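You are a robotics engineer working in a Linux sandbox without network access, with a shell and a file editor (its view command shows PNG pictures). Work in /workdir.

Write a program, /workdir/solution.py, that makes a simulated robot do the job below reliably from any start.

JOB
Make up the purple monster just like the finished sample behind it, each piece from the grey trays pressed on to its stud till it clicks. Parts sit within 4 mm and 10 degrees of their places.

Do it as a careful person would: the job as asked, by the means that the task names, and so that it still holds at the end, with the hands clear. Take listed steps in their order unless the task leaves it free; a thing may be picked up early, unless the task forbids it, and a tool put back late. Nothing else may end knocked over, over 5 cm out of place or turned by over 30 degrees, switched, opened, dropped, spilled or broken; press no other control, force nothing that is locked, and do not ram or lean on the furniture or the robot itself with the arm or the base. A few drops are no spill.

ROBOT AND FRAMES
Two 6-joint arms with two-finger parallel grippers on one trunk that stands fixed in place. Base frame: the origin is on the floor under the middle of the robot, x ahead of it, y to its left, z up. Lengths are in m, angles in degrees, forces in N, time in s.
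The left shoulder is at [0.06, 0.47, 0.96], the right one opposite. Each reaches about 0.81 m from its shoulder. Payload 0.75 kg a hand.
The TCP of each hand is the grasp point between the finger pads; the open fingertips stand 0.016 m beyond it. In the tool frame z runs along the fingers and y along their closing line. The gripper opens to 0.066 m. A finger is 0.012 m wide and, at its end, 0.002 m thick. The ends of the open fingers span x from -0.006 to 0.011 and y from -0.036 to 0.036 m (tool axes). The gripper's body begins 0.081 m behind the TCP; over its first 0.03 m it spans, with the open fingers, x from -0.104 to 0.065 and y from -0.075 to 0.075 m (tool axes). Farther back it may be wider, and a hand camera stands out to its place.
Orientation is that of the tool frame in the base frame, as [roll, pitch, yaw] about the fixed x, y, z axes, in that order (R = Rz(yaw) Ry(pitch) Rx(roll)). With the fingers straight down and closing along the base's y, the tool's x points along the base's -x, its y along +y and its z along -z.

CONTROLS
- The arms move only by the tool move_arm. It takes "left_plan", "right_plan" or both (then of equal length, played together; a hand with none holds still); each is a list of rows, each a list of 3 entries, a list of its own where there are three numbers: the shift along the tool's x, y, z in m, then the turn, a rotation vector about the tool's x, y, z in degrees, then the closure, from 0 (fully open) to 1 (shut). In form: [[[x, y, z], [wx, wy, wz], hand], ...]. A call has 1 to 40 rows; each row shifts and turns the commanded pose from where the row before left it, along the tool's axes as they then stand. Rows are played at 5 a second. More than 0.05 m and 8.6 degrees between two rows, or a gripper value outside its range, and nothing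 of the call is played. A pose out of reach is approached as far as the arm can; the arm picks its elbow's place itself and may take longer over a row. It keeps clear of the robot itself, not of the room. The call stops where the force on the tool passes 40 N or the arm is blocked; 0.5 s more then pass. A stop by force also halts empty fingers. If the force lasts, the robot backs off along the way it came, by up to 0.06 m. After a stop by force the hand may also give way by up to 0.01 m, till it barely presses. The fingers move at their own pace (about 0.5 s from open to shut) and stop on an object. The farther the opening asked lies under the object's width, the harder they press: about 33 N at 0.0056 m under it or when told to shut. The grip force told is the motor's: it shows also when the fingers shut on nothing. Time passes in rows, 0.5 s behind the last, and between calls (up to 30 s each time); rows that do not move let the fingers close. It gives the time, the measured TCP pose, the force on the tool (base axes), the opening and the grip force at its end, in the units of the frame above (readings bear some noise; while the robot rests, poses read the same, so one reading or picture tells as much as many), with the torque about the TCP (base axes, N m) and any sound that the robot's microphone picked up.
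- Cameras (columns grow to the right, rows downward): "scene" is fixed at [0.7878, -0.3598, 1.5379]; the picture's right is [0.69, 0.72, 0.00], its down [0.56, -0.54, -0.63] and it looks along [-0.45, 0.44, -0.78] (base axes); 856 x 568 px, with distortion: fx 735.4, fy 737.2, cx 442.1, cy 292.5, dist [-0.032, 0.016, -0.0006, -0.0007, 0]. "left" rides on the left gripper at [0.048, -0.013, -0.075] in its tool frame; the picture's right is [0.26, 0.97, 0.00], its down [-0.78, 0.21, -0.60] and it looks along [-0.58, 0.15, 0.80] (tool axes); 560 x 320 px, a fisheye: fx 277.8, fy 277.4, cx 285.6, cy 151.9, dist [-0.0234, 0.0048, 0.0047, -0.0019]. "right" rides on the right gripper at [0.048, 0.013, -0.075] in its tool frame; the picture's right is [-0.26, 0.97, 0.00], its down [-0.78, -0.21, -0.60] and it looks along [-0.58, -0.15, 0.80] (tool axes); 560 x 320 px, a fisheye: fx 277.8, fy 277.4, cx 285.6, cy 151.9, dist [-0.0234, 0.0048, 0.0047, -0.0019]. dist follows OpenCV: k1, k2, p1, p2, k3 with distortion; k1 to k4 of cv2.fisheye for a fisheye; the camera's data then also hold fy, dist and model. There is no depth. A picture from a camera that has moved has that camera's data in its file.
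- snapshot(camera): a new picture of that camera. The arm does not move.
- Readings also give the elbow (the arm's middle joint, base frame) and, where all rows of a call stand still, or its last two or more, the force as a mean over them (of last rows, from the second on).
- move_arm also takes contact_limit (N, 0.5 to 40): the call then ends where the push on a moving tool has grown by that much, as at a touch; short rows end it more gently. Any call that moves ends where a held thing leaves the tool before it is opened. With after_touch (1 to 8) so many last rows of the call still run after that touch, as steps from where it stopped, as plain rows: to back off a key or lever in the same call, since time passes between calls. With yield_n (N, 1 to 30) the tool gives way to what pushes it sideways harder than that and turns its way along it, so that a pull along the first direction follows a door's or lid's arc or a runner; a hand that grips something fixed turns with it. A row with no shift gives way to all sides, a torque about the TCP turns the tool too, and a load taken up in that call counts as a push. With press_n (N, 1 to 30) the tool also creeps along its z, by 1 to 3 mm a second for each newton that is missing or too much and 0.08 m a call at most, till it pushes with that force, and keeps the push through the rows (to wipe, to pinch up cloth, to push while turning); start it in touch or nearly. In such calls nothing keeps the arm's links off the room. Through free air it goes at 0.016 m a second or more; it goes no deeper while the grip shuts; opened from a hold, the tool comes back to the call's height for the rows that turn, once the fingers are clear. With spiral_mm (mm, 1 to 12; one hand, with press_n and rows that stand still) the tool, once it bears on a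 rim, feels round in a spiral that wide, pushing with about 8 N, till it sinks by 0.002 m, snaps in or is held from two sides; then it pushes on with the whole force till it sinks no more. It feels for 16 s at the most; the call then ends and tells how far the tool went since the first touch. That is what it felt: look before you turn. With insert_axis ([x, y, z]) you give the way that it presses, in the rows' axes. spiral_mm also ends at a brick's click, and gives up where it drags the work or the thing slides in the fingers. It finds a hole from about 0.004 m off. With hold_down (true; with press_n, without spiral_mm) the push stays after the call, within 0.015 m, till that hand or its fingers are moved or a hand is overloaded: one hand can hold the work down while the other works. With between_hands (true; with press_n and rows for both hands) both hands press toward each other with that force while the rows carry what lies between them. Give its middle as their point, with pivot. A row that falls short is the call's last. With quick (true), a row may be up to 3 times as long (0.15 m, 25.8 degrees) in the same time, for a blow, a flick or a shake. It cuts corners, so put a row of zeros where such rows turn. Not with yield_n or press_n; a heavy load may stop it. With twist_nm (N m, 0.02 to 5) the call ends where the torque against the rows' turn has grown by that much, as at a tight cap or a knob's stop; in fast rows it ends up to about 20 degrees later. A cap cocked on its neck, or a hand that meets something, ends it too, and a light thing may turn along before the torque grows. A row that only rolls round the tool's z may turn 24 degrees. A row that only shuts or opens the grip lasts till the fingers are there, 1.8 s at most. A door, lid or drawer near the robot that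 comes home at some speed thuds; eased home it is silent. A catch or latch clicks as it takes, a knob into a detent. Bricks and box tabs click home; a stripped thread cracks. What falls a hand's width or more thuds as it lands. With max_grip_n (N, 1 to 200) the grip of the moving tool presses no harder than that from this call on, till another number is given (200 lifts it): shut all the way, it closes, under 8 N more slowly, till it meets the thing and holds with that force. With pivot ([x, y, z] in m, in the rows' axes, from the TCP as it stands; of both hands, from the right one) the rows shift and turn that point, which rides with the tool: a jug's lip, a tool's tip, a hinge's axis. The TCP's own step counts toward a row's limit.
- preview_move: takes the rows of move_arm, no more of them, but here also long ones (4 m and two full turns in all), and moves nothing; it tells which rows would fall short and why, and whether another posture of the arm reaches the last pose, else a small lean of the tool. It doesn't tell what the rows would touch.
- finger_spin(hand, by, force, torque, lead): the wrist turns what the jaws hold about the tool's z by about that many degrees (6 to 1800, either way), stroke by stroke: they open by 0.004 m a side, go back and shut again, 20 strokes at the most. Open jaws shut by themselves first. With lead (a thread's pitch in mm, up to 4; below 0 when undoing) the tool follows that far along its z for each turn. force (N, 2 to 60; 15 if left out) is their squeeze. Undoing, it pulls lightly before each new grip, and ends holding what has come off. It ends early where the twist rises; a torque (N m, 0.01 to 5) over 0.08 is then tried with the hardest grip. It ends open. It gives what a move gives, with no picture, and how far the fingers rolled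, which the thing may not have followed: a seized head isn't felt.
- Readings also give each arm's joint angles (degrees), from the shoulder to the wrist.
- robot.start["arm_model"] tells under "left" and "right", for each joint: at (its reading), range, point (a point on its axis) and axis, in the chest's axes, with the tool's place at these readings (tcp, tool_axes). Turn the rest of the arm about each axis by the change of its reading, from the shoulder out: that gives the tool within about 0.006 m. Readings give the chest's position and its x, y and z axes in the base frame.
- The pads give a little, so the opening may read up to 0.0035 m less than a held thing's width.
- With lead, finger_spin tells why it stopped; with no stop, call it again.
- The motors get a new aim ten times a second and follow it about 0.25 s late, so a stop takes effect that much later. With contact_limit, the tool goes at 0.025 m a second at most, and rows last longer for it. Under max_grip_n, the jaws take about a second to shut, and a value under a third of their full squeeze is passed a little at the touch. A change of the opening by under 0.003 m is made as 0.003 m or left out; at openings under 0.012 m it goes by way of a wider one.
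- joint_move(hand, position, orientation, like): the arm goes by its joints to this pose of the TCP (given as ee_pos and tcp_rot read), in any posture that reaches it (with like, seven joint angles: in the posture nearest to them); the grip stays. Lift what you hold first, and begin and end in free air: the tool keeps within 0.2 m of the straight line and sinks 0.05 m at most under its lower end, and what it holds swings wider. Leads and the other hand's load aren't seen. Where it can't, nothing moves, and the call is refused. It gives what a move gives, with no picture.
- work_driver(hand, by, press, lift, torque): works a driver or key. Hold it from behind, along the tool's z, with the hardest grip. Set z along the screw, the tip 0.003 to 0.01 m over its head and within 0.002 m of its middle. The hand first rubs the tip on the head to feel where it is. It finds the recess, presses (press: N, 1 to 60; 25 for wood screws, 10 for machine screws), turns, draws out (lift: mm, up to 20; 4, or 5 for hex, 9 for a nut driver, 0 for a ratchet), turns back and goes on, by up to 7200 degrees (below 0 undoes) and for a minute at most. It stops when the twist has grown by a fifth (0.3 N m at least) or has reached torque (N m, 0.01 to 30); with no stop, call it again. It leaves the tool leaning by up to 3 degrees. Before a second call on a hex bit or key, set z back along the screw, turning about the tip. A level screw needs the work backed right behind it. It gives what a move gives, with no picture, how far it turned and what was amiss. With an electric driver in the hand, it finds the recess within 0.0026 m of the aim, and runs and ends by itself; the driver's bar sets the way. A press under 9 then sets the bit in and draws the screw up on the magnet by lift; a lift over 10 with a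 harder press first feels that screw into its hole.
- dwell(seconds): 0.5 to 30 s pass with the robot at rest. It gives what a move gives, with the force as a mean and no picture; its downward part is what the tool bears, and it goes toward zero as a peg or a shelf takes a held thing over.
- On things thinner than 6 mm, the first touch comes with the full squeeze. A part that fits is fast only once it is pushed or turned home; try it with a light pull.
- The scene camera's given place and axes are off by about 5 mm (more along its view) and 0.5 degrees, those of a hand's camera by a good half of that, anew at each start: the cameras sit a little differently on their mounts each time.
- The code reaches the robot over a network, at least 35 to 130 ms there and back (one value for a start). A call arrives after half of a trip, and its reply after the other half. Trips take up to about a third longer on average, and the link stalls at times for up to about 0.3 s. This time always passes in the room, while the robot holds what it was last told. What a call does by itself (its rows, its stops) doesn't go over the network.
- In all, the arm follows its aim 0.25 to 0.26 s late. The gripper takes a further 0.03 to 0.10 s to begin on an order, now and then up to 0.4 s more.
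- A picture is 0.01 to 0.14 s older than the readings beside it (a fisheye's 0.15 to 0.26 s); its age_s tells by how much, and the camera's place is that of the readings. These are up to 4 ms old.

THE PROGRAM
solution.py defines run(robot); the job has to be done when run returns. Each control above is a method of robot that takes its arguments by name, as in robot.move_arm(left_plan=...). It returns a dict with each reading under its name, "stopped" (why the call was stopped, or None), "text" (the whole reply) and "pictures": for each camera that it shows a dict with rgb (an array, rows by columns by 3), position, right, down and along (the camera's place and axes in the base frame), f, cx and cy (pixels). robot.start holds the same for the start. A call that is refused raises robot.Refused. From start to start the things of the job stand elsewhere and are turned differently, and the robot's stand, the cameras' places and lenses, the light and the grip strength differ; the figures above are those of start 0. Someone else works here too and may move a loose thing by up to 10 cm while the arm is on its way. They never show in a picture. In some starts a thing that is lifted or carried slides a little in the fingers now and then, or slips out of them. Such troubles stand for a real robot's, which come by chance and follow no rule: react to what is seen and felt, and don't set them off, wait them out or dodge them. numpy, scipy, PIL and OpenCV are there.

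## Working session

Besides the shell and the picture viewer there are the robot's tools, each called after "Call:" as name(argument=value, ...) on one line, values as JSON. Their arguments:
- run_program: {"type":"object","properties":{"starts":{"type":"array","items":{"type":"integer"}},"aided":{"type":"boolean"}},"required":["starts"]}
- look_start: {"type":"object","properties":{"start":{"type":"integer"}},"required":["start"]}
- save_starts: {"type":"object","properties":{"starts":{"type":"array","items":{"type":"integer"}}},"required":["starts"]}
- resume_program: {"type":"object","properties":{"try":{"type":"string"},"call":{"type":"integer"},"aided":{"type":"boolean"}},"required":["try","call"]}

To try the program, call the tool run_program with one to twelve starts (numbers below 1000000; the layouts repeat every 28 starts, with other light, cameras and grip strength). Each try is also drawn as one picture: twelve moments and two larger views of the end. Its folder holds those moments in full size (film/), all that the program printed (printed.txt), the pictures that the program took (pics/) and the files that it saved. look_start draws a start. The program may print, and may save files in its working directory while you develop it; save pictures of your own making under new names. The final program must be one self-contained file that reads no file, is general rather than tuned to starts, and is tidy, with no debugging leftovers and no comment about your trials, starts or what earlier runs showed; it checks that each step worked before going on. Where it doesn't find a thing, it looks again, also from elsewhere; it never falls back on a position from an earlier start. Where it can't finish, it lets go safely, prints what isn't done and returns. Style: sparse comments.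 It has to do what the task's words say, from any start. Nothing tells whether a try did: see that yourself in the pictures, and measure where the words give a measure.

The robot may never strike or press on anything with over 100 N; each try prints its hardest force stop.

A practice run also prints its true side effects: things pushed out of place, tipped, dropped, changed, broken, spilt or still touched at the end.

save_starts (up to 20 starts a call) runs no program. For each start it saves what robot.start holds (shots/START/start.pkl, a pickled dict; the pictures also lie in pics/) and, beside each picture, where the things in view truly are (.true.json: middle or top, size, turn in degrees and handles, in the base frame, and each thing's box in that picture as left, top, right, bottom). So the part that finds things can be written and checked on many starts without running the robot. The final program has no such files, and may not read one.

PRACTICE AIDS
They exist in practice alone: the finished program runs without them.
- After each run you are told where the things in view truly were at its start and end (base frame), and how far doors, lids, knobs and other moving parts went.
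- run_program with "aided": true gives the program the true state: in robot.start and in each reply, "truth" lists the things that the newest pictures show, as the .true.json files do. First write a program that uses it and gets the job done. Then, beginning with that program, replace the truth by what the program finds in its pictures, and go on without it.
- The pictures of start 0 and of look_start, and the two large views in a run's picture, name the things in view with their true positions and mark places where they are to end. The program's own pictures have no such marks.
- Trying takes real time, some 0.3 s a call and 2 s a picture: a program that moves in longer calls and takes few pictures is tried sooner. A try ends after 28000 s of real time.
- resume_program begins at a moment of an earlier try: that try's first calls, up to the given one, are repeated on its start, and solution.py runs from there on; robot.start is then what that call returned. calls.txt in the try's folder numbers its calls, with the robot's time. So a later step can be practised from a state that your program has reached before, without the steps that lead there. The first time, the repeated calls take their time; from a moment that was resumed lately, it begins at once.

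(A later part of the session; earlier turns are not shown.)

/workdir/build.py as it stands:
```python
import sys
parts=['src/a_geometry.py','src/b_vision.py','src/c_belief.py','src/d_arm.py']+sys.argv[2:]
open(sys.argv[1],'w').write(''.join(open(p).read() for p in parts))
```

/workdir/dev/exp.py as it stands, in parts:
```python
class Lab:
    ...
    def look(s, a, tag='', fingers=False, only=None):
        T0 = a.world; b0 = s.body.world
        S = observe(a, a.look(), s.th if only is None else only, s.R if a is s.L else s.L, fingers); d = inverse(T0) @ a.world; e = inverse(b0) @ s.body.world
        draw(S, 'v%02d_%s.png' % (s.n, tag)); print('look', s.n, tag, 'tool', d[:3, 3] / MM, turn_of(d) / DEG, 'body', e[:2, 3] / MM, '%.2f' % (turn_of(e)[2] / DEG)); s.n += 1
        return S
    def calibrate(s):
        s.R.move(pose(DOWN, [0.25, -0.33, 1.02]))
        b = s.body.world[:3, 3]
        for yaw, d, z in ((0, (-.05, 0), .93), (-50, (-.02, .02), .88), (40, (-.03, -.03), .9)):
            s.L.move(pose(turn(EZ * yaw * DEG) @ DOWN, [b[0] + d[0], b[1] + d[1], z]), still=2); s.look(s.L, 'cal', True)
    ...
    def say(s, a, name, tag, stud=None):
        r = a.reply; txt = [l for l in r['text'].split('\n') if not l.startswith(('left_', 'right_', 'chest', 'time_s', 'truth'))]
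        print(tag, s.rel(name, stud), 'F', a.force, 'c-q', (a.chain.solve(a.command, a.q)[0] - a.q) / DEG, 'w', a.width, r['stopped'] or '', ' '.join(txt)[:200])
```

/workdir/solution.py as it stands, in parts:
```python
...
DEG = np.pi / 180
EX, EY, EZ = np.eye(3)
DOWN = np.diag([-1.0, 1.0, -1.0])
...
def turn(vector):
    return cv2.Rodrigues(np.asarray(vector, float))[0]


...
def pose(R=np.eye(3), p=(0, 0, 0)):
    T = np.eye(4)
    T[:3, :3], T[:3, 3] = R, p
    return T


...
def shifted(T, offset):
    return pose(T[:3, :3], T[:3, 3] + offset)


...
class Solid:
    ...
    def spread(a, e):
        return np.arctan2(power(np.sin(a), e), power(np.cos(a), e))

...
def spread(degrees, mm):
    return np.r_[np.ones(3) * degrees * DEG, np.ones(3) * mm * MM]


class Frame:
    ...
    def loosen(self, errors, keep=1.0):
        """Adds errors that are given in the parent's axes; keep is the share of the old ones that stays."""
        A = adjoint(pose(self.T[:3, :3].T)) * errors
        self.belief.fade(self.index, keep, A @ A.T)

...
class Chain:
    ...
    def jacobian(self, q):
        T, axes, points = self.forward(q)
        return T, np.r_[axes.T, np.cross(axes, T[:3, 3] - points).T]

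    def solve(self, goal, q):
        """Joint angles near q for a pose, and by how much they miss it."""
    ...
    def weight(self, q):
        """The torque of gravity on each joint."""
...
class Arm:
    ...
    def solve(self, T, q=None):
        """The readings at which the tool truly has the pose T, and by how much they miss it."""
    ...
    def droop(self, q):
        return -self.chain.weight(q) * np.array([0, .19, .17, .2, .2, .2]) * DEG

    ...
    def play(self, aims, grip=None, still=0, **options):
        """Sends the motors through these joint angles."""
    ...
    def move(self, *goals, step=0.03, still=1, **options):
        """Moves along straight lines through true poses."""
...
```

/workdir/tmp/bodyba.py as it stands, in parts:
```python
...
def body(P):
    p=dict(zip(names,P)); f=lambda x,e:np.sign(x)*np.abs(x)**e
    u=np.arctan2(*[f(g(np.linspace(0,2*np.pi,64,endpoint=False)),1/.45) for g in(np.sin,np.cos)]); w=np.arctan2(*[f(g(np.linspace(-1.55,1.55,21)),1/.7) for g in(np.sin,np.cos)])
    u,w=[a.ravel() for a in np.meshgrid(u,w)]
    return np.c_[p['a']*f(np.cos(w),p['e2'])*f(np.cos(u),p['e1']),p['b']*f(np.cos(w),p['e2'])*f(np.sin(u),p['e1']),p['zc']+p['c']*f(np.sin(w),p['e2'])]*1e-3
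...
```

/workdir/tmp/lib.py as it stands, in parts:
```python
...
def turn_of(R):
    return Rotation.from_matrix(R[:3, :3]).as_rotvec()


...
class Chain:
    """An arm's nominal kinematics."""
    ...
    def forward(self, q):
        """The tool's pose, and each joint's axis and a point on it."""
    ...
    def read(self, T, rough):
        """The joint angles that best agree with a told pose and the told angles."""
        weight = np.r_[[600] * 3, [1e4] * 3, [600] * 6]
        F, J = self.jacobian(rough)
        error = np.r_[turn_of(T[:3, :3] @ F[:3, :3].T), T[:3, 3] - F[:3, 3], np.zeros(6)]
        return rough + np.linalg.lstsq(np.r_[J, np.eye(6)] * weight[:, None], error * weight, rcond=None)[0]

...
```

Call:
run_program(starts=[3], aided=true)

```text
start 3: the program ran to its end; ended at 120 s after 109 calls; force stops 0; side effects: none; picture: runs/008_start3/film.png
truly, at the start (base frame, m): monster body middle [0.381, 0.173, 0.771], turned 61.0 degrees; monster big eye middle [0.335, -0.155, 0.766], turned -93.0 degrees; monster nose middle [0.337, -0.1, 0.762], turned -93.0 degrees; monster small eye middle [0.262, 0.019, 0.765], turned -93.0 degrees; monster belly button middle [0.26, -0.036, 0.76], turned -93.0 degrees; monster horn middle [0.38, 0.579, 0.765], turned 80.0 degrees; monster ear middle [0.342, 0.015, 0.766], turned -93.0 degrees; monster yellow-handed arm middle [0.286, 0.453, 0.764], turned -96.0 degrees; monster red-footed leg middle [0.304, 0.617, 0.767], turned -96.0 degrees; monster small eye middle [0.257, -0.091, 0.765], turned -93.0 degrees; monster belly button middle [0.255, -0.146, 0.76], turned -93.0 degrees; monster horn middle [0.371, 0.484, 0.765], turned 80.0 degrees; monster ear middle [0.34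, -0.045, 0.766], turned -93.0 degrees; monster red-handed arm middle [0.296, 0.563, 0.764], turned -96.0 degrees; monster yellow-footed leg middle [0.293, 0.508, 0.767], turned -96.0 degrees; face tray middle [0.298, -0.068, 0.755], turned -93.0 degrees
truly, at the end (base frame, m): monster body middle [0.381, 0.171, 0.771], turned 64.0 degrees; monster big eye middle [0.335, -0.155, 0.766], turned -93.0 degrees; monster nose middle [0.337, -0.1, 0.762], turned -93.0 degrees; monster small eye middle [0.369, 0.215, 0.807], turned -38.0 degrees; monster belly button middle [0.411, 0.136, 0.801], turned -38.0 degrees; monster horn middle [0.38, 0.579, 0.765], turned 80.0 degrees; monster ear middle [0.342, 0.015, 0.766], turned -93.0 degrees; monster yellow-handed arm middle [0.286, 0.453, 0.764], turned -96.0 degrees; monster red-footed leg middle [0.304, 0.617, 0.767], turned -96.0 degrees; monster small eye middle [0.257, -0.091, 0.765], turned -93.0 degrees; monster belly button middle [0.255, -0.146, 0.76], turned -93.0 degrees; monster horn middle [0.371, 0.484, 0.765], turned 80.0 degrees; monster ear middle [0.34, -0.045, 0.766], turned -93.0 degrees; monster red-handed arm middle [0.296, 0.563, 0.764], turned -96.0 degrees; monster yellow-footed leg middle [0.293, 0.508, 0.767], turned -96.0 degrees; finished sample middle [0.557, 0.208, 0.887], turned -91.0 degrees
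 the first touch: [-0.0067, 0.004, -0.0072] heard: snap stopped in row 3 (left hand): it sank and bears again, o
time_s: 115.7
left_ee_pos: [0.3672, 0.217, 0.8103]
left_tcp_rot: [179.7, 7.4, 149.6]
left_contact_force: [-0.8, 0.8, 4.7]
left_mean force: [1.27, 0.02, 9.73]
left_ft_torque: [-0.03, -0.07, 0.03]
left_grip_width: 0.0195
left_grasp_force: 26.2
left_joint angles: [40.2, 20.4, 0.0, 114.5, -2.5, 37.9, 11.6]
left_elbow: [0.1822, 0.366, 1.2198]
right_ee_pos: [0.2422, -0.3254, 1.02]
right_tcp_rot: [176.9, -1.0, 179.3]
right_contact_force: [-0.3, -0.3, -0.5]
right_mean force: [0.17, 0.06, -0.05]
right_ft_torque: [0.02, 0.01, 0.01]
right_grip_width: 0.0659
right_grasp_force: 0.1
right_joint angles: [35.9, -24.2, 0.0, 121.6, 3.1, 81.7, 36.1]
right_elbow: [0.0039, -0.5099, 1.2579]
left joints allow a turn about the tool's z of: [180.0, -160.0]
the left tool went since the first touch: [-0.0067, 0.004, -0.0072]
chest position: [-0.0, 0.0001, 0.9599]
chest axes: [[1.0, 0.0, 0.0001], [0.0, 1.0, 0.0], [-0.0001, 0.0, 1.0]]
heard: snap
stopped in row 3 (left hand): it sank and bears again, or is held from two sides; the commanded pose is now the measured one
dict_keys(['stopped', 'text', 'time_s', 'left_ee_pos', 'left_tcp_rot', 'left_contact_force', 'left_mean force', 'left_ft_torque', 'left_grip_width', 'left_grasp_force', 'left_joint angles', 'left_elbow', 'right_ee_pos', 'right_tcp_rot', 'right_contact_force', 'right_mean force', 'right_ft_torque', 'right_grip_width', 'right_grasp_force', 'right_joint angles', 'right_elbow', "left joints allow a turn about the tool's z of", 'the left tool went since the first touch', 'chest position', 'chest axes', 'heard', 'stopped in row 3 (left hand)', 'truth', 'pictures'])
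look 15 pushed tool [-1.03  1.8  -0.33] [0.09 0.02 0.28] body [-0.09  0.07] 0.10
pushed [0.25 2.75 0.73] [1.18 3.3 ] F [1.27 0.02 9.73] c-q [-0.02  0.07 -0.08  0.01 -0.04  0.01] w 0.0195 stopped in row 3 (left hand): it sank and bears again, or is held from two sides; the commanded pose is now the measured one left joints allow a turn about the tool's z of: [180.0, -160.0] the left tool went since the first touch: [-0.0067, 0.004, -0.0072] heard: snap stopped in row 3 (left hand): it sank and bears again, o
look 16 left tool [1.74 0.34 0.29] [0.07 0.08 0.12] body [-0.03 -0.04] 0.11
left [-0.42  1.86  1.76] [1.26 3.38] F [-0.26  0.02 -3.68] c-q [ 0.03 -0.7  -0.46 -0.1   0.13  0.22] w 0.0325  left joints allow a turn about the tool's z of: [180.0, -160.0]
```

```bash
cd /workdir; sed -i "s/txt = \[l for l in r\['text'\].*/txt = [r.get('heard', '')]/; s/r\['stopped'\] or ''/(r['stopped'] or '')[:90]/" dev/exp.py; sed 's/left joints allow.*\]\( heard\|$\)/\1/' runs/008_start3/printed.txt | grep -v '^left_\|^right_' | head -52 | cut -c1-190
cat > tmp/mont.py <<'EOF'
import sys,cv2,glob,numpy as np
d=sys.argv[1]; ims=[]
for k in sys.argv[2:]:
    f=sorted(glob.glob(f'{d}/v{int(k):02d}_*.png')+glob.glob(f'{d}/v{int(k):03d}_*.png'))[0]; im=cv2.resize(cv2.imread(f),(700,400),interpolation=cv2.INTER_AREA); cv2.putText(im,f.split('/')[-1][:-4],(5,392),0,.6,(0,255,255),2); ims.append(im)
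while len(ims)%2: ims.append(ims[0]*0)
cv2.imwrite('/workdir/tmp/z.png',np.vstack([np.hstack(ims[i:i+2]) for i in range(0,len(ims),2)]))
EOF
python tmp/mont.py runs/008_start3 5 7 8 14 15 16
```

```text
look 0 cal tool [ 1.11 -0.09  0.56] [-0.13  0.15  0.02] body [-0.18 -0.19] 0.08
look 1 cal tool [1.5  0.17 0.92] [-0.19 -0.    0.21] body [0.23 0.27] -0.07
look 2 cal tool [ 0.11 -0.14  0.54] [-0.14  0.02  0.01] body [-0.08 -0.04] 0.01
look 3 over tool [-0.59  0.86 -1.64] [ 0.12 -0.14  0.03] body [ 0.04 -0.04] -0.05
look 4 near tool [ 0.4  -0.07  0.3 ] [-0.01  0.26 -0.02] body [-0.24 -0.06] -0.01
settle 7 [ 0.68 -2.47  0.77] [-0.49 -1.69 -1.12]
grip 0.0191 26.4
in hand [ 3.26 -0.01 19.68] [-0.03  0.   -1.  ]
look 5 held tool [ 0.65 -0.19  0.48] [-0.07  0.1   0.  ] body [-0.06 -0.05] 0.00
in hand [ 2.19 -0.05 18.85] [ 0.01  0.   -1.  ]
look 6 above tool [ 0.43 -0.57 -0.68] [-0.01 -0.02  0.04] body [-0.17  0.05] 0.02
above [ 1.39 -1.94 38.19] [0.25 2.86] F [ 3.55 -2.96 -2.04] c-q [-0.19 -1.09 -0.9   0.07  0.4   0.03] w 0.0191  
hover [-0.03 -1.14  9.24] [0.2 1.7] F [ 0.9 -1.2 -1.1] c-q [-0.37 -0.81 -0.93 -0.04  0.28  0.01] w 0.0191  
look 7 hover tool [0.86 0.02 0.46] [ 0.   -0.02  0.05] body [-0.06  0.03] -0.05
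hover [ 0.07 -0.39  8.89] [0.2  2.97] F [ 0.9 -1.2 -1.1] c-q [-0.39 -0.79 -1.   -0.02  0.24  0.02] w 0.0191  
close [-0.36 -1.62  8.25] [0.31 4.33] F [-0.2 -0.5 -1. ] c-q [-0.37 -0.73 -0.89 -0.01  0.4  -0.01] w 0.0191  
g6.0 [-0.27 -0.01  5.03] [-0.07  0.56] F [-5.4  4.9  0.7] c-q [-0.47  0.36 -1.82  0.19  0.95 -0.33] w 0.0191  
g4.5 [0.11 0.02 3.25] [0.05 0.17] F [-5.1  4.7  0.8] c-q [-0.34  0.09 -1.4  -0.03  0.44 -0.12] w 0.0191  
g3.0 [ 0.03 -0.3   3.15] [0.08 0.23] F [-3.1  2.4  1.1] c-q [-0.33  0.21 -1.32 -0.04  0.3  -0.07] w 0.0191  
g1.5 [-0.09 -0.48  2.15] [0.09 0.24] F [-2.9  3.   2.5] c-q [-0.34  0.23 -1.24 -0.04  0.22 -0.08] w 0.0191  
g0.0 [-0.18 -0.56  1.45] [0.09 0.27] F [-3.3  3.9  4.4] c-q [-0.35  0.3  -1.21 -0.03  0.14 -0.09] w 0.0191  
g-1.5 [-0.22 -0.7   0.94] [0.09 0.29] F [-4.1  3.7  6.1] c-q [-0.35  0.39 -1.15 -0.03  0.02 -0.09] w 0.0191  
g-3.0 [-0.38 -1.29  0.44] [0.15 0.42] F [-0.3 -0.9 12.3] c-q [-0.34  0.48 -0.57 -0.07  0.02 -0.08] w 0.0191   heard: snap
g-4.5 [-0.42 -1.5   0.34] [0.18 0.59] F [ 0.7 -1.4 14.2] c-q [-0.35  0.69 -0.67 -0.05  0.07 -0.09] w 0.0191  
g-6.0 [-0.46 -1.63  0.43] [0.18 0.61] F [-6.9  6.3 10.7] c-q [-0.35  0.84 -1.13 -0.04 -0.13 -0.1 ] w 0.0191  
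g-7.5 [-0.5  -1.79  0.33] [0.19 0.66] F [-1.1  1.4 13.7] c-q [-0.35  0.98 -0.57 -0.04 -0.26 -0.1 ] w 0.0191  
g-9.0 [-0.55 -1.94  0.33] [0.22 0.69] F [-2.9  2.2 17.7] c-q [-0.34  1.13 -0.52 -0.06 -0.41 -0.05] w 0.0191  
g-10.5 [-0.63 -2.26  0.53] [0.24 0.79] F [-3.2  3.6 18. ] c-q [-0.35  1.31 -0.49 -0.05 -0.52  0.04] w 0.0191  
g-12.0 [-0.71 -2.55  0.33] [0.3  0.85] F [-4.6  3.4 19.9] c-q [-0.34  1.44 -0.44 -0.08 -0.63  0.15] w 0.0189  
look 8 pushed tool [1.14 0.59 0.04] [ 0.09  0.23 -0.09] body [-0.14 -0.2 ] 0.10
pushed [-0.07 -1.05  0.54] [0.29 1.41] F [-4.6  3.4 19.9] c-q [-0.33  1.47 -0.53 -0.04 -0.66  0.17] w 0.0189  
look 9 left tool [ 0.5   0.01 -0.3 ] [-0.11  0.17 -0.02] body [-0.18 -0.14] 0.05
left [-0.72 -0.83  0.84] [1.56 1.73] F [ 2.51 -2.38 -2.86] c-q [-0.33 -1.42 -1.1  -0.05  0.31  0.04] w 0.033  
look 10 over tool [ 0.8  -0.53  0.03] [ 0.34  0.04 -0.18] body [-0.1  -0.12] 0.04
look 11 near tool [ 0.99 -0.45 -0.26] [ 0.07  0.14 -0.03] body [-0.11 -0.1 ] 0.04
settle 7 [-0.45 -0.3  -0.74] [-0.44 -1.02 -0.59]
grip 0.0197 25.9
in hand [ 1.85 -0.   18.13] [-0.02  0.   -1.  ]
look 12 held tool [ 0.83 -0.22  0.13] [-0.01  0.11 -0.05] body [-0.15 -0.07] 0.04
in hand [ 1.09  0.03 17.11] [-0.08  0.   -1.  ]
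look 13 above tool [1.98 2.36 0.66] [ 0.08 -0.14  0.43] body [-0.06  0.11] 0.16
above [ 2.99 -1.47 34.5 ] [0.04 0.9 ] F [ 2.57 -2.21 -2.03] c-q [-0.28 -1.02 -0.6   0.06  0.32  0.21] w 0.0197  
hover [-0.06 -1.59 11.58] [0.74 1.5 ] F [ 0.5  0.4 -1. ] c-q [-0.14 -0.46 -0.75 -0.18  0.36  0.08] w 0.0197  
look 14 hover tool [0.74 0.4  0.35] [0.09 0.09 0.23] body [-0.01 -0.  ] 0.07
hover [ 0.4  -0.66 11.5 ] [0.84 1.21] F [ 0.5  0.4 -1. ] c-q [-0.12 -0.39 -0.86 -0.13  0.28  0.08] w 0.0197  
close [-1.95 -1.78  8.98] [1.32 2.25] F [ 1.3 -1.7 -0.5] c-q [-0.25 -0.48 -0.75 -0.17  0.32  0.1 ] w 0.0197  
spiral [-1.73  3.73  0.17] [1.09 3.39] F [1.27 0.02 9.73] c-q [0. 0. 0. 0. 0. 0.] w 0.0195 stopped in row 3 (left hand): it sank and bears again, or is held from two sides; the commanded pos
time_s: 115.7

the left tool went since the first touch: [-0.0067, 0.004, -0.0072]
chest position: [-0.0, 0.0001, 0.9599]
chest axes: [[1.0, 0.0, 0.0001], [0.0, 1.0, 0.0], [-0.0001, 0.0, 1.0]]
```

View /workdir/tmp/z.png

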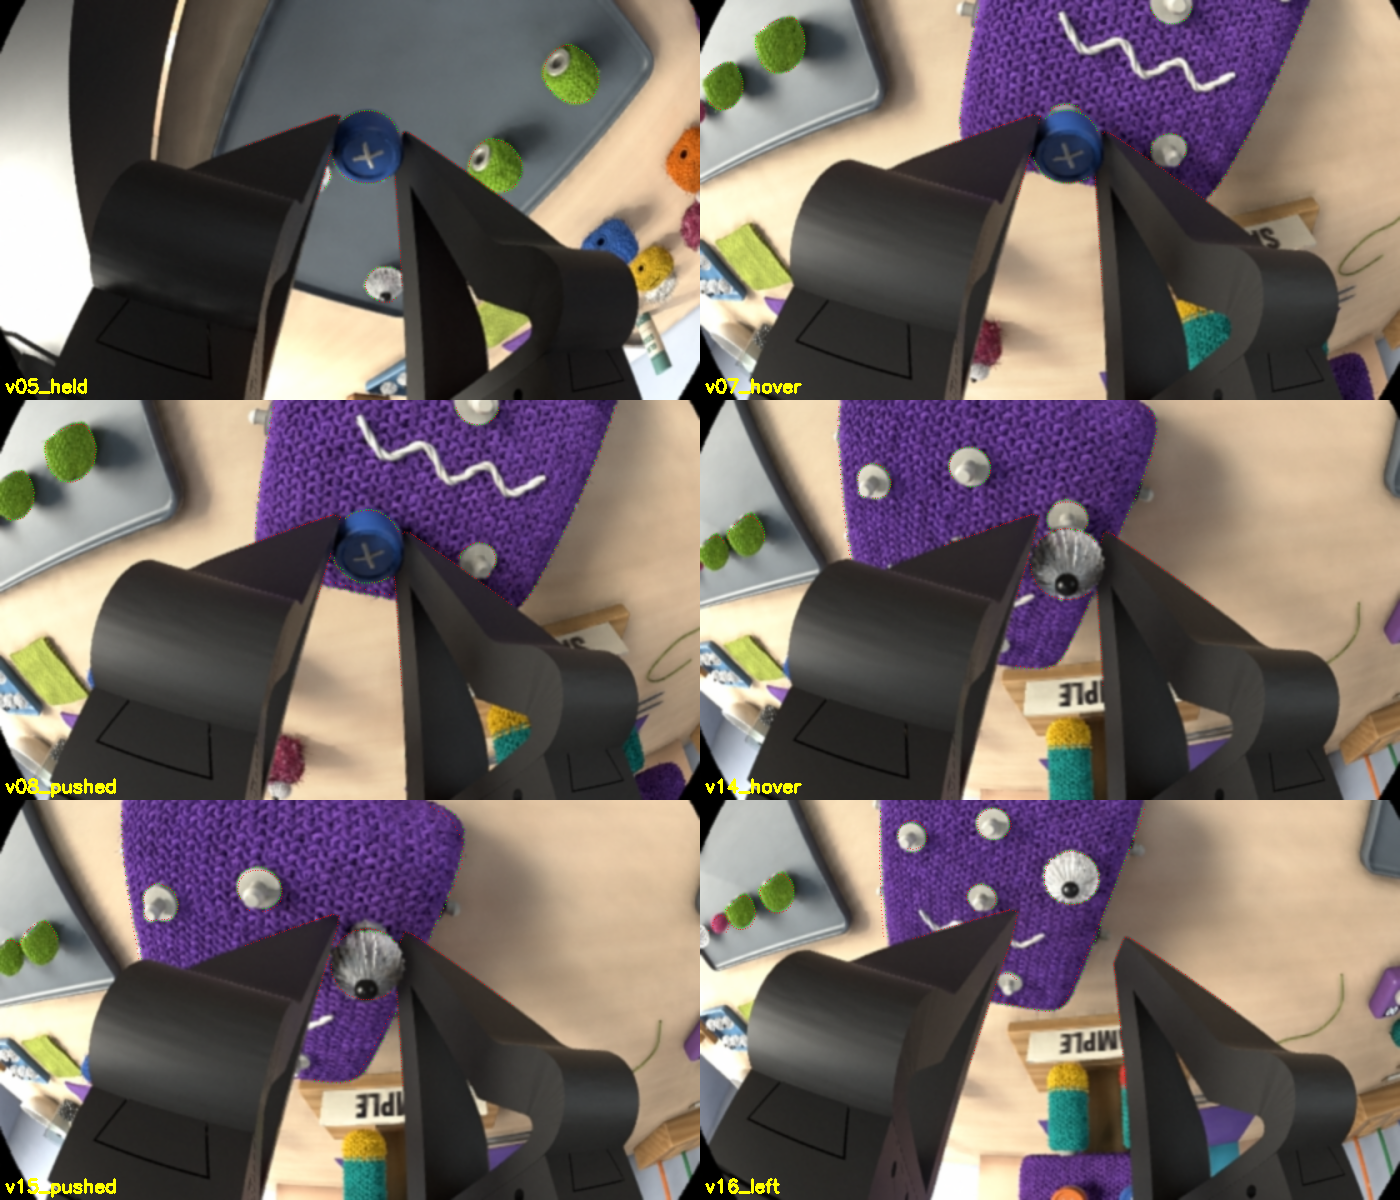

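```bash
cd /workdir
cat > dev/e2.py <<'EOF'
def run(robot):
    s = Lab(robot); L = s.L; s.calibrate(); rng = np.random.default_rng(0); out = []
    def go(a, c, tag, **k):
        a.play([c], **k); r = a.reply
        out.append(dict(tag=tag, side=a.side, c=c.copy(), q=a.q.copy(), F=np.array(r[a.side + '_contact_force']), M=np.array(r[a.side + '_ft_torque']), t=r['time_s'], g=a.chain.weight(a.q), J=a.chain.jacobian(a.q)[1]))
    try:
        for p in ([.36, .30, .85], [.33, .0, .85]):
            L.move(pose(DOWN, p)); q = L.q + L.droop(L.q); x = np.zeros(6); v = np.zeros(6)
            for k in range(90):
                v = np.where(rng.random(6) < .25, rng.normal(0, .22, 6) - .12 * x, v) * (rng.random(6) > .1)
                x = np.clip(x + v, -2, 2); go(L, q + x * DEG, 'free%.2f' % p[1])
        T = pose(turn(EZ * -60 * DEG) @ DOWN, [.34, .31, .80]); L.move(shifted(T, EZ * .06), T, grip=1, still=2); s.look(L, 'free')
        T = shifted(T, EZ * (.767 - .8)); L.move(T, step=.01, still=2); s.look(L, 'touch')
        q0 = L.solve(T)[0]; c0 = L.solve(shifted(T, -EZ * .02))[0]; c0 = c0 + L.droop(c0)
        def snap(tag):
            L.wobble.loosen(spread(3, 8)); w0 = L.wobble.T.copy(); L.wobble.T = pose(); T0 = L.world
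            keep = (s.B.P.copy(), [(m, getattr(m, 'T', None), getattr(m, 'values', np.zeros(0)).copy()) for m in s.B.members])
            s.look(L, tag); out[-1]['true'] = L.world; out[-1]['pred'] = T0
            s.B.P = keep[0]
            for m, T, v in keep[1]:
                if T is None: m.values = v
                else: m.T = T
        go(L, q0 + L.droop(q0), 'press'); snap('p')
        for k in range(1, 6): go(L, q0 + (c0 - q0) * k / 5, 'press')
        snap('p')
        for j, amp in enumerate((2.5, 1., 1.5, 2, 3, 3)):
            for k in (.33, .66, 1, .5, 0, -.5, -1, -.5, 0):
                go(L, c0 + np.eye(6)[j] * amp * k * DEG, 'press')
                if abs(k) == 1 and j != 1: snap('j%d' % j)
        L.move(shifted(T, EZ * .05))
    finally:
        pickle.dump(out, open('out.pkl', 'wb'))
EOF
python build.py solution.py dev/dbg.py dev/exp.py dev/e2.py
```

```text
(no output)
```

Call:
run_program(starts=[3], aided=true)

```text
start 3: the program ran to its end; ended at 248 s after 266 calls; force stops 56, the hardest at 59 N; side effects: none; picture: runs/009_start3/film.png
truly, at the start (base frame, m): monster body middle [0.381, 0.173, 0.771], turned 61.0 degrees; monster big eye middle [0.335, -0.155, 0.766], turned -93.0 degrees; monster nose middle [0.337, -0.1, 0.762], turned -93.0 degrees; monster small eye middle [0.262, 0.019, 0.765], turned -93.0 degrees; monster belly button middle [0.26, -0.036, 0.76], turned -93.0 degrees; monster horn middle [0.38, 0.579, 0.765], turned 80.0 degrees; monster ear middle [0.342, 0.015, 0.766], turned -93.0 degrees; monster yellow-handed arm middle [0.286, 0.453, 0.764], turned -96.0 degrees; monster red-footed leg middle [0.304, 0.617, 0.767], turned -96.0 degrees; monster small eye middle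 [0.257, -0.091, 0.765], turned -93.0 degrees; monster belly button middle [0.255, -0.146, 0.76], turned -93.0 degrees; monster horn middle [0.371, 0.484, 0.765], turned 80.0 degrees; monster ear middle [0.34, -0.045, 0.766], turned -93.0 degrees; monster red-handed arm middle [0.296, 0.563, 0.764], turned -96.0 degrees; monster yellow-footed leg middle [0.293, 0.508, 0.767], turned -96.0 degrees; face tray middle [0.298, -0.068, 0.755], turned -93.0 degrees
truly, at the end (base frame, m): monster body middle [0.381, 0.173, 0.771], turned 61.0 degrees; monster big eye middle [0.335, -0.155, 0.766], turned -93.0 degrees; monster nose middle [0.337, -0.1, 0.762], turned -93.0 degrees; monster small eye middle [0.262, 0.019, 0.765], turned -93.0 degrees; monster belly button middle [0.26, -0.036, 0.76], turned -93.0 degrees; monster horn middle [0.38, 0.579, 0.765], turned 80.0 degrees; monster ear middle [0.342, 0.015, 0.766], turned -93.0 degrees; monster yellow-handed arm middle [0.286, 0.453, 0.764], turned -96.0 degrees; monster red-footed leg middle [0.304, 0.617, 0.767], turned -96.0 degrees; monster small eye middle [0.257, -0.091, 0.765], turned -93.0 degrees; monster belly button middle [0.255, -0.146, 0.76], turned -93.0 degrees; monster horn middle [0.371, 0.484, 0.765], turned 80.0 degrees; monster ear middle [0.34, -0.045, 0.766], turned -93.0 degrees; monster red-handed arm middle [0.296, 0.563, 0.764], turned -96.0 degrees; monster yellow-footed leg middle [0.293, 0.508, 0.767], turned -96.0 degrees; limb tray middle [0.323, 0.53, 0.755], turned -96.0 degrees
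look 0 cal tool [ 1.17 -0.08  0.51] [-0.13  0.12  0.03] body [-0.21 -0.21] 0.08
look 1 cal tool [1.34 0.19 1.01] [-0.17  0.03  0.2 ] body [0.28 0.18] -0.05
look 2 cal tool [ 0.2  -0.21  0.48] [-0.15 -0.    0.03] body [-0.09 -0.06] 0.01
look 3 free tool [ 0.62 -0.34  0.14] [0.01 0.08 0.06] body [0. 0.] 0.00
look 4 touch tool [ 0.68 -0.05 -0.02] [0.   0.06 0.02] body [0. 0.] 0.00
look 5 p tool [ 0.63 -0.06  0.05] [-0.    0.06  0.03] body [0. 0.] 0.00
look 6 p tool [ 0.58 -0.12  0.32] [0.02 0.07 0.01] body [0. 0.] 0.00
look 7 j0 tool [0.68 0.02 0.14] [0.01 0.07 0.02] body [0. 0.] 0.00
look 8 j0 tool [ 0.71 -0.04  0.17] [0.01 0.08 0.01] body [0. 0.] 0.00
look 9 j2 tool [ 0.58  0.02 -0.08] [-0.    0.05  0.01] body [0. 0.] 0.00
look 10 j2 tool [ 0.62 -0.05  0.07] [-0.01  0.07  0.06] body [0. 0.] 0.00
look 11 j3 tool [ 0.58 -0.1  -0.07] [0.01 0.05 0.01] body [0. 0.] 0.00
look 12 j3 tool [ 0.83 -0.08  0.14] [0.01 0.09 0.03] body [0. 0.] 0.00
look 13 j4 tool [0.62 0.1  0.04] [-0.01  0.06  0.04] body [0. 0.] 0.00
look 14 j4 tool [ 0.87  0.63 -0.14] [-0.16  0.14  0.6 ] body [0. 0.] 0.00
look 15 j5 tool [ 0.69 -0.35  0.2 ] [0.03 0.09 0.05] body [0. 0.] 0.00
look 16 j5 tool [ 0.73 -0.19  0.08] [0.02 0.08 0.05] body [0. 0.] 0.00
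```

```bash
cd /workdir; cat > tmp/j1.py <<'EOF'
import pickle,numpy as np,sys
np.set_printoptions(precision=2,suppress=True,linewidth=200)
o=pickle.load(open('runs/009_start3/out.pkl','rb'))
P=[e for e in o if e['tag']=='press']
for e in P[:10]: print(np.degrees(e['c']),np.degrees(e['c']-e['q']),e['F'],e['M'],e['t'])
for tag in ('free0.30','free0.00'):
    E=[e for e in o if e['tag']==tag]; d=np.degrees([e['c']-e['q'] for e in E]); tau=np.array([e['J'].T@np.r_[e['M'],e['F']] for e in E])
    print(tag,'g',E[0]['g'],'\n mean',d.mean(0),'sd',d.std(0),'\n min',d.min(0),'max',d.max(0),'\n corr',np.array([np.corrcoef(d[:,j],tau[:,j])[0,1] for j in range(6)]),'slope',np.array([np.polyfit(d[:,j],tau[:,j],1)[0] for j in range(6)]),'tau sd',tau.std(0))
E=[e for e in o if e['tag']=='free0.30']
import cv2
im=np.full((6*190,1500,3),255,np.uint8)
for j in range(6):
    c=np.degrees([e['c'][j] for e in E]); q=np.degrees([e['q'][j] for e in E]); m=c.mean(); q=q+np.mean(c-q); lo,hi=c.min(),c.max()
    for y,col in((c,(255,0,0)),(q,(0,0,255))):
        pts=np.c_[np.arange(len(y))*16+20,190*j+95-(y-(lo+hi)/2)*45].astype(np.int32); cv2.polylines(im,[pts],False,col,1,cv2.LINE_AA)
        for p in pts: cv2.circle(im,tuple(p.tolist()),2,col,-1)
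cv2.imwrite('tmp/z.png',im)
EOF
python tmp/j1.py; sed -n 186,196p runs/009_start3/calls.txt | cut -c1-300
```

```text
[ 30.04  20.12 126.28  -1.24  33.05 -32.29] [-0.21 -0.38 -0.58  0.16  0.16 -0.08] [-2.1  1.1 -0.4] [-0.08 -0.09 -0.01] 177.0
[ 30.04  21.6  126.53  -1.24  32.36 -32.29] [-0.2   0.82 -0.38  0.23 -0.07 -0.11] [-1.   1.1 17.6] [0.2  0.23 0.04] 178.1
[ 30.04  22.11 126.46  -1.25  31.66 -32.29] [-0.19  1.32 -0.45  0.21 -0.72 -0.1 ] [-6.3  4.5 27. ] [0.25 0.33 0.08] 178.9
[ 30.04  22.63 126.39  -1.25  30.96 -32.29] [-0.19  1.85 -0.55  0.24 -1.35 -0.1 ] [-10.2   6.3  36.6] [0.41 0.37 0.05] 179.8
[ 30.04  23.14 126.32  -1.25  30.26 -32.28] [ 0.05  2.5  -0.87  0.02 -1.45 -0.7 ] [-7.4  4.1 29.8] [ 0.36  0.34 -0.1 ] 180.8
[ 30.04  23.66 126.24  -1.25  29.55 -32.28] [-0.1   2.94 -0.79 -0.01 -2.57 -0.2 ] [-0.4 -1.3  7.8] [0.15 0.14 0.01] 181.9
[ 30.87  23.66 126.24  -1.25  29.55 -32.28] [ 0.75  3.01 -0.92 -0.06 -2.32 -0.57] [-1.7  0.4  7.2] [0.02 0.06 0.09] 183.3
[ 31.69  23.66 126.24  -1.25  29.55 -32.28] [ 1.49  2.97 -0.85  0.21 -2.45 -0.73] [-0.5 -2.2  6.3] [ 0.15  0.19 -0.04] 184.4
[ 32.54  23.66 126.24  -1.25  29.55 -32.28] [ 2.19  2.97 -0.85  0.58 -2.46 -0.91] [-0.8  0.4  6.6] [ 0.17  0.15 -0.06] 185.5
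[ 31.29  23.66 126.24  -1.25  29.55 -32.28] [ 1.05  2.97 -0.85  0.25 -2.45 -0.56] [-0.1 -0.3  7.2] [0.11 0.15 0.03] 186.9
free0.30 g [ 0.    4.91  2.7   0.04  0.06 -0.  ] 
 mean [-0.17 -0.42 -0.85 -0.03  0.32 -0.01] sd [0.16 0.42 0.31 0.15 0.18 0.22] 
 min [-0.58 -1.22 -1.52 -0.44 -0.15 -0.61] max [ 0.13  0.28 -0.25  0.3   0.8   0.42] 
 corr [-0.34 -0.5  -0.83 -0.03 -0.04 -0.19] slope [-0.38 -0.62 -2.91 -0.01 -0.14 -0.02] tau sd [0.18 0.52 1.08 0.08 0.57 0.03]
free0.00 g [ 0.    8.17  3.37  0.08  0.04 -0.  ] 
 mean [-0.23 -0.81 -1.16  0.04  0.36 -0.13] sd [0.15 0.42 0.22 0.15 0.2  0.15] 
 min [-0.55 -1.82 -1.63 -0.29 -0.09 -0.56] max [ 0.07  0.16 -0.73  0.43  0.85  0.3 ] 
 corr [-0.07 -0.21 -0.13 -0.41 -0.44 -0.17] slope [-0.13 -0.34 -0.74 -0.32 -1.92 -0.03] tau sd [0.28 0.68 1.28 0.12 0.88 0.03]
186 167.0 s move_arm
187 167.8 s move_arm
188 168.6 s move_arm
189 169.4 s move_arm
190 173.3 s move_arm
191 173.4 s snapshot
192 175.8 s move_arm
193 175.9 s snapshot
194 177.0 s move_arm
195 177.1 s snapshot
196 178.1 s move_arm
```

View /workdir/tmp/z.png

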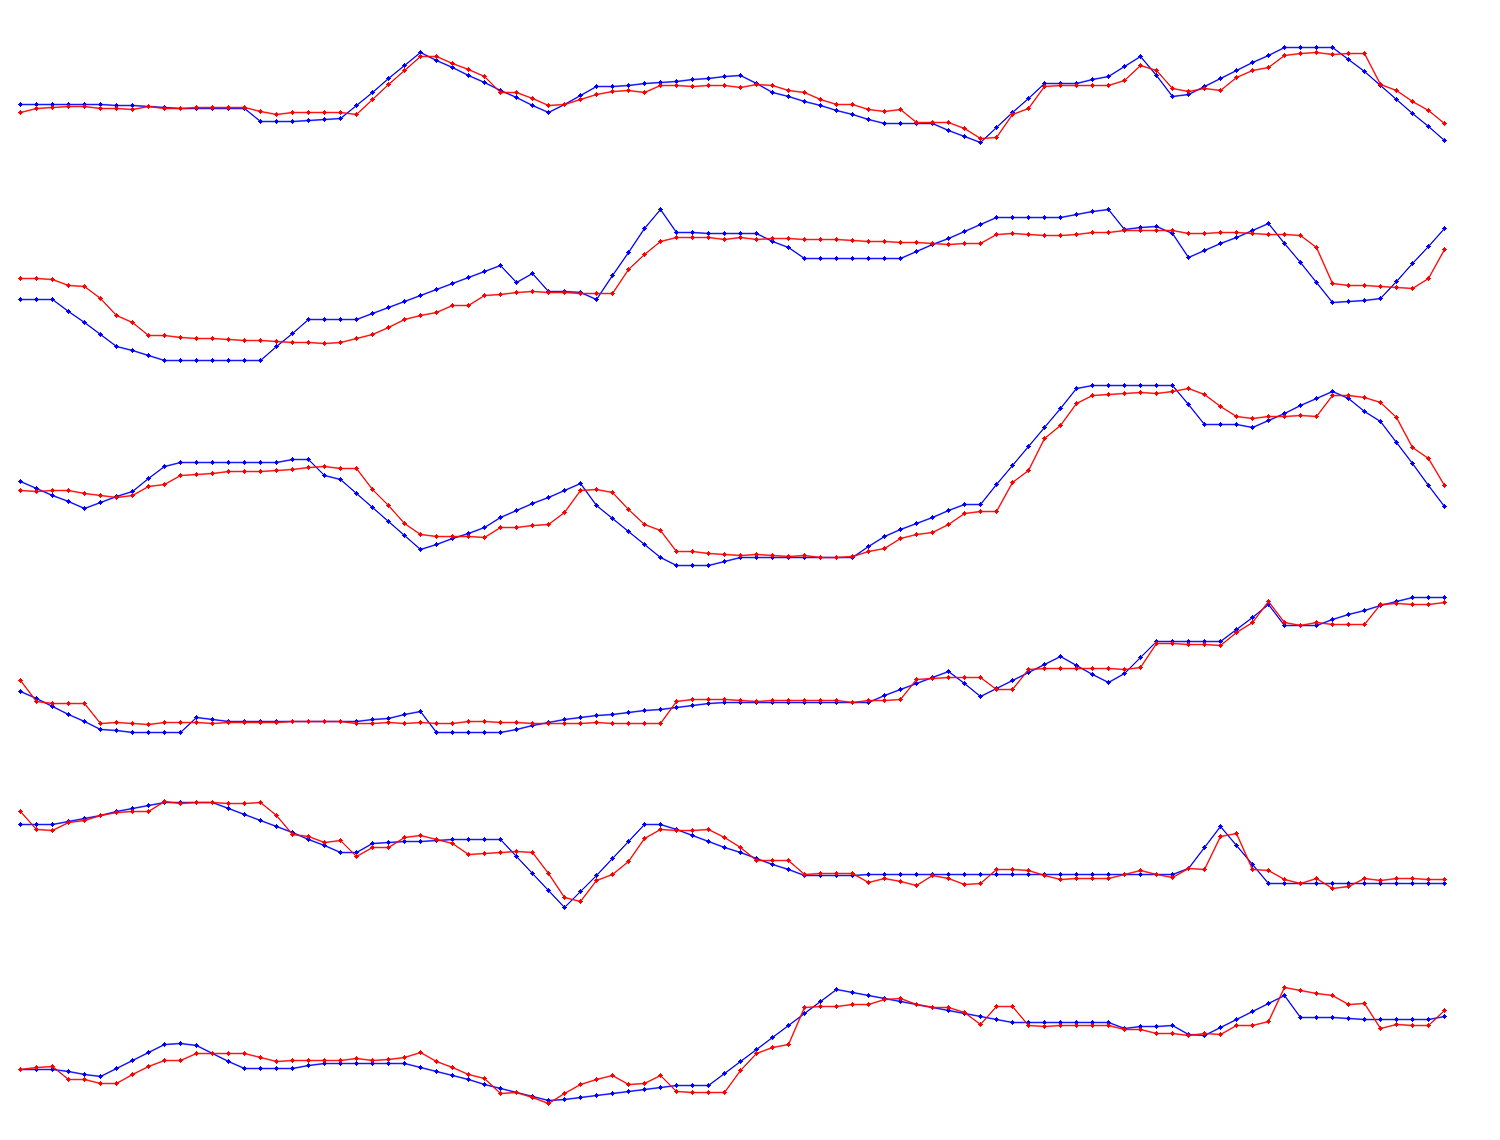

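```bash
cd /workdir; cat > tmp/j2.py <<'EOF'
exec(open('/workdir/tmp/lib.py').read())
o=pickle.load(open('runs/009_start3/out.pkl','rb')); ch=Chain(pickle.load(open('shots/3/start.pkl','rb')),'left')
im=np.full((6*150,1500,3),255,np.uint8)
for n,tag in enumerate(('free0.30','free0.00')):
  E=[e for e in o if e['tag']==tag]
  C=np.degrees([turn_of(ch.forward(e['c'])[0][:3,:3]@DOWN) for e in E]); A=np.degrees([turn_of(ch.forward(np.r_[e['c'][:3],e['q'][3:]])[0][:3,:3]@DOWN) for e in E])
  for j in range(3):
    c=C[:,j]; q=A[:,j]+np.mean(c-A[:,j]); lo,hi=c.min(),c.max()
    for y,col in((c,(255,0,0)),(q,(0,0,255))):
        pts=np.c_[np.arange(len(y))*16+20,150*(j+3*n)+75-(y-(lo+hi)/2)*30].astype(np.int32); cv2.polylines(im,[pts],False,col,1,cv2.LINE_AA)
        for p in pts: cv2.circle(im,tuple(p.tolist()),2,col,-1)
cv2.imwrite('tmp/z.png',im)
P=[e for e in o if e['tag']=='press']
for e in P[:4]: print(np.degrees(e['c']-e['q']),e['J'].T@np.r_[e['M'],e['F']])
EOF
python tmp/j2.py
```

```text
[-0.21 -0.38 -0.58  0.16  0.16 -0.08] [ 0.04  0.47  1.02  0.02  0.35 -0.01]
[-0.2   0.82 -0.38  0.23 -0.07 -0.11] [-0.19 -5.09 -1.87 -0.07  0.59  0.04]
[-0.19  1.32 -0.45  0.21 -0.72 -0.1 ] [-0.33 -6.79 -0.42 -0.06  1.96  0.07]
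[-0.19  1.85 -0.55  0.24 -1.35 -0.1 ] [-0.18 -8.95  0.09 -0.11  2.93  0.04]
```

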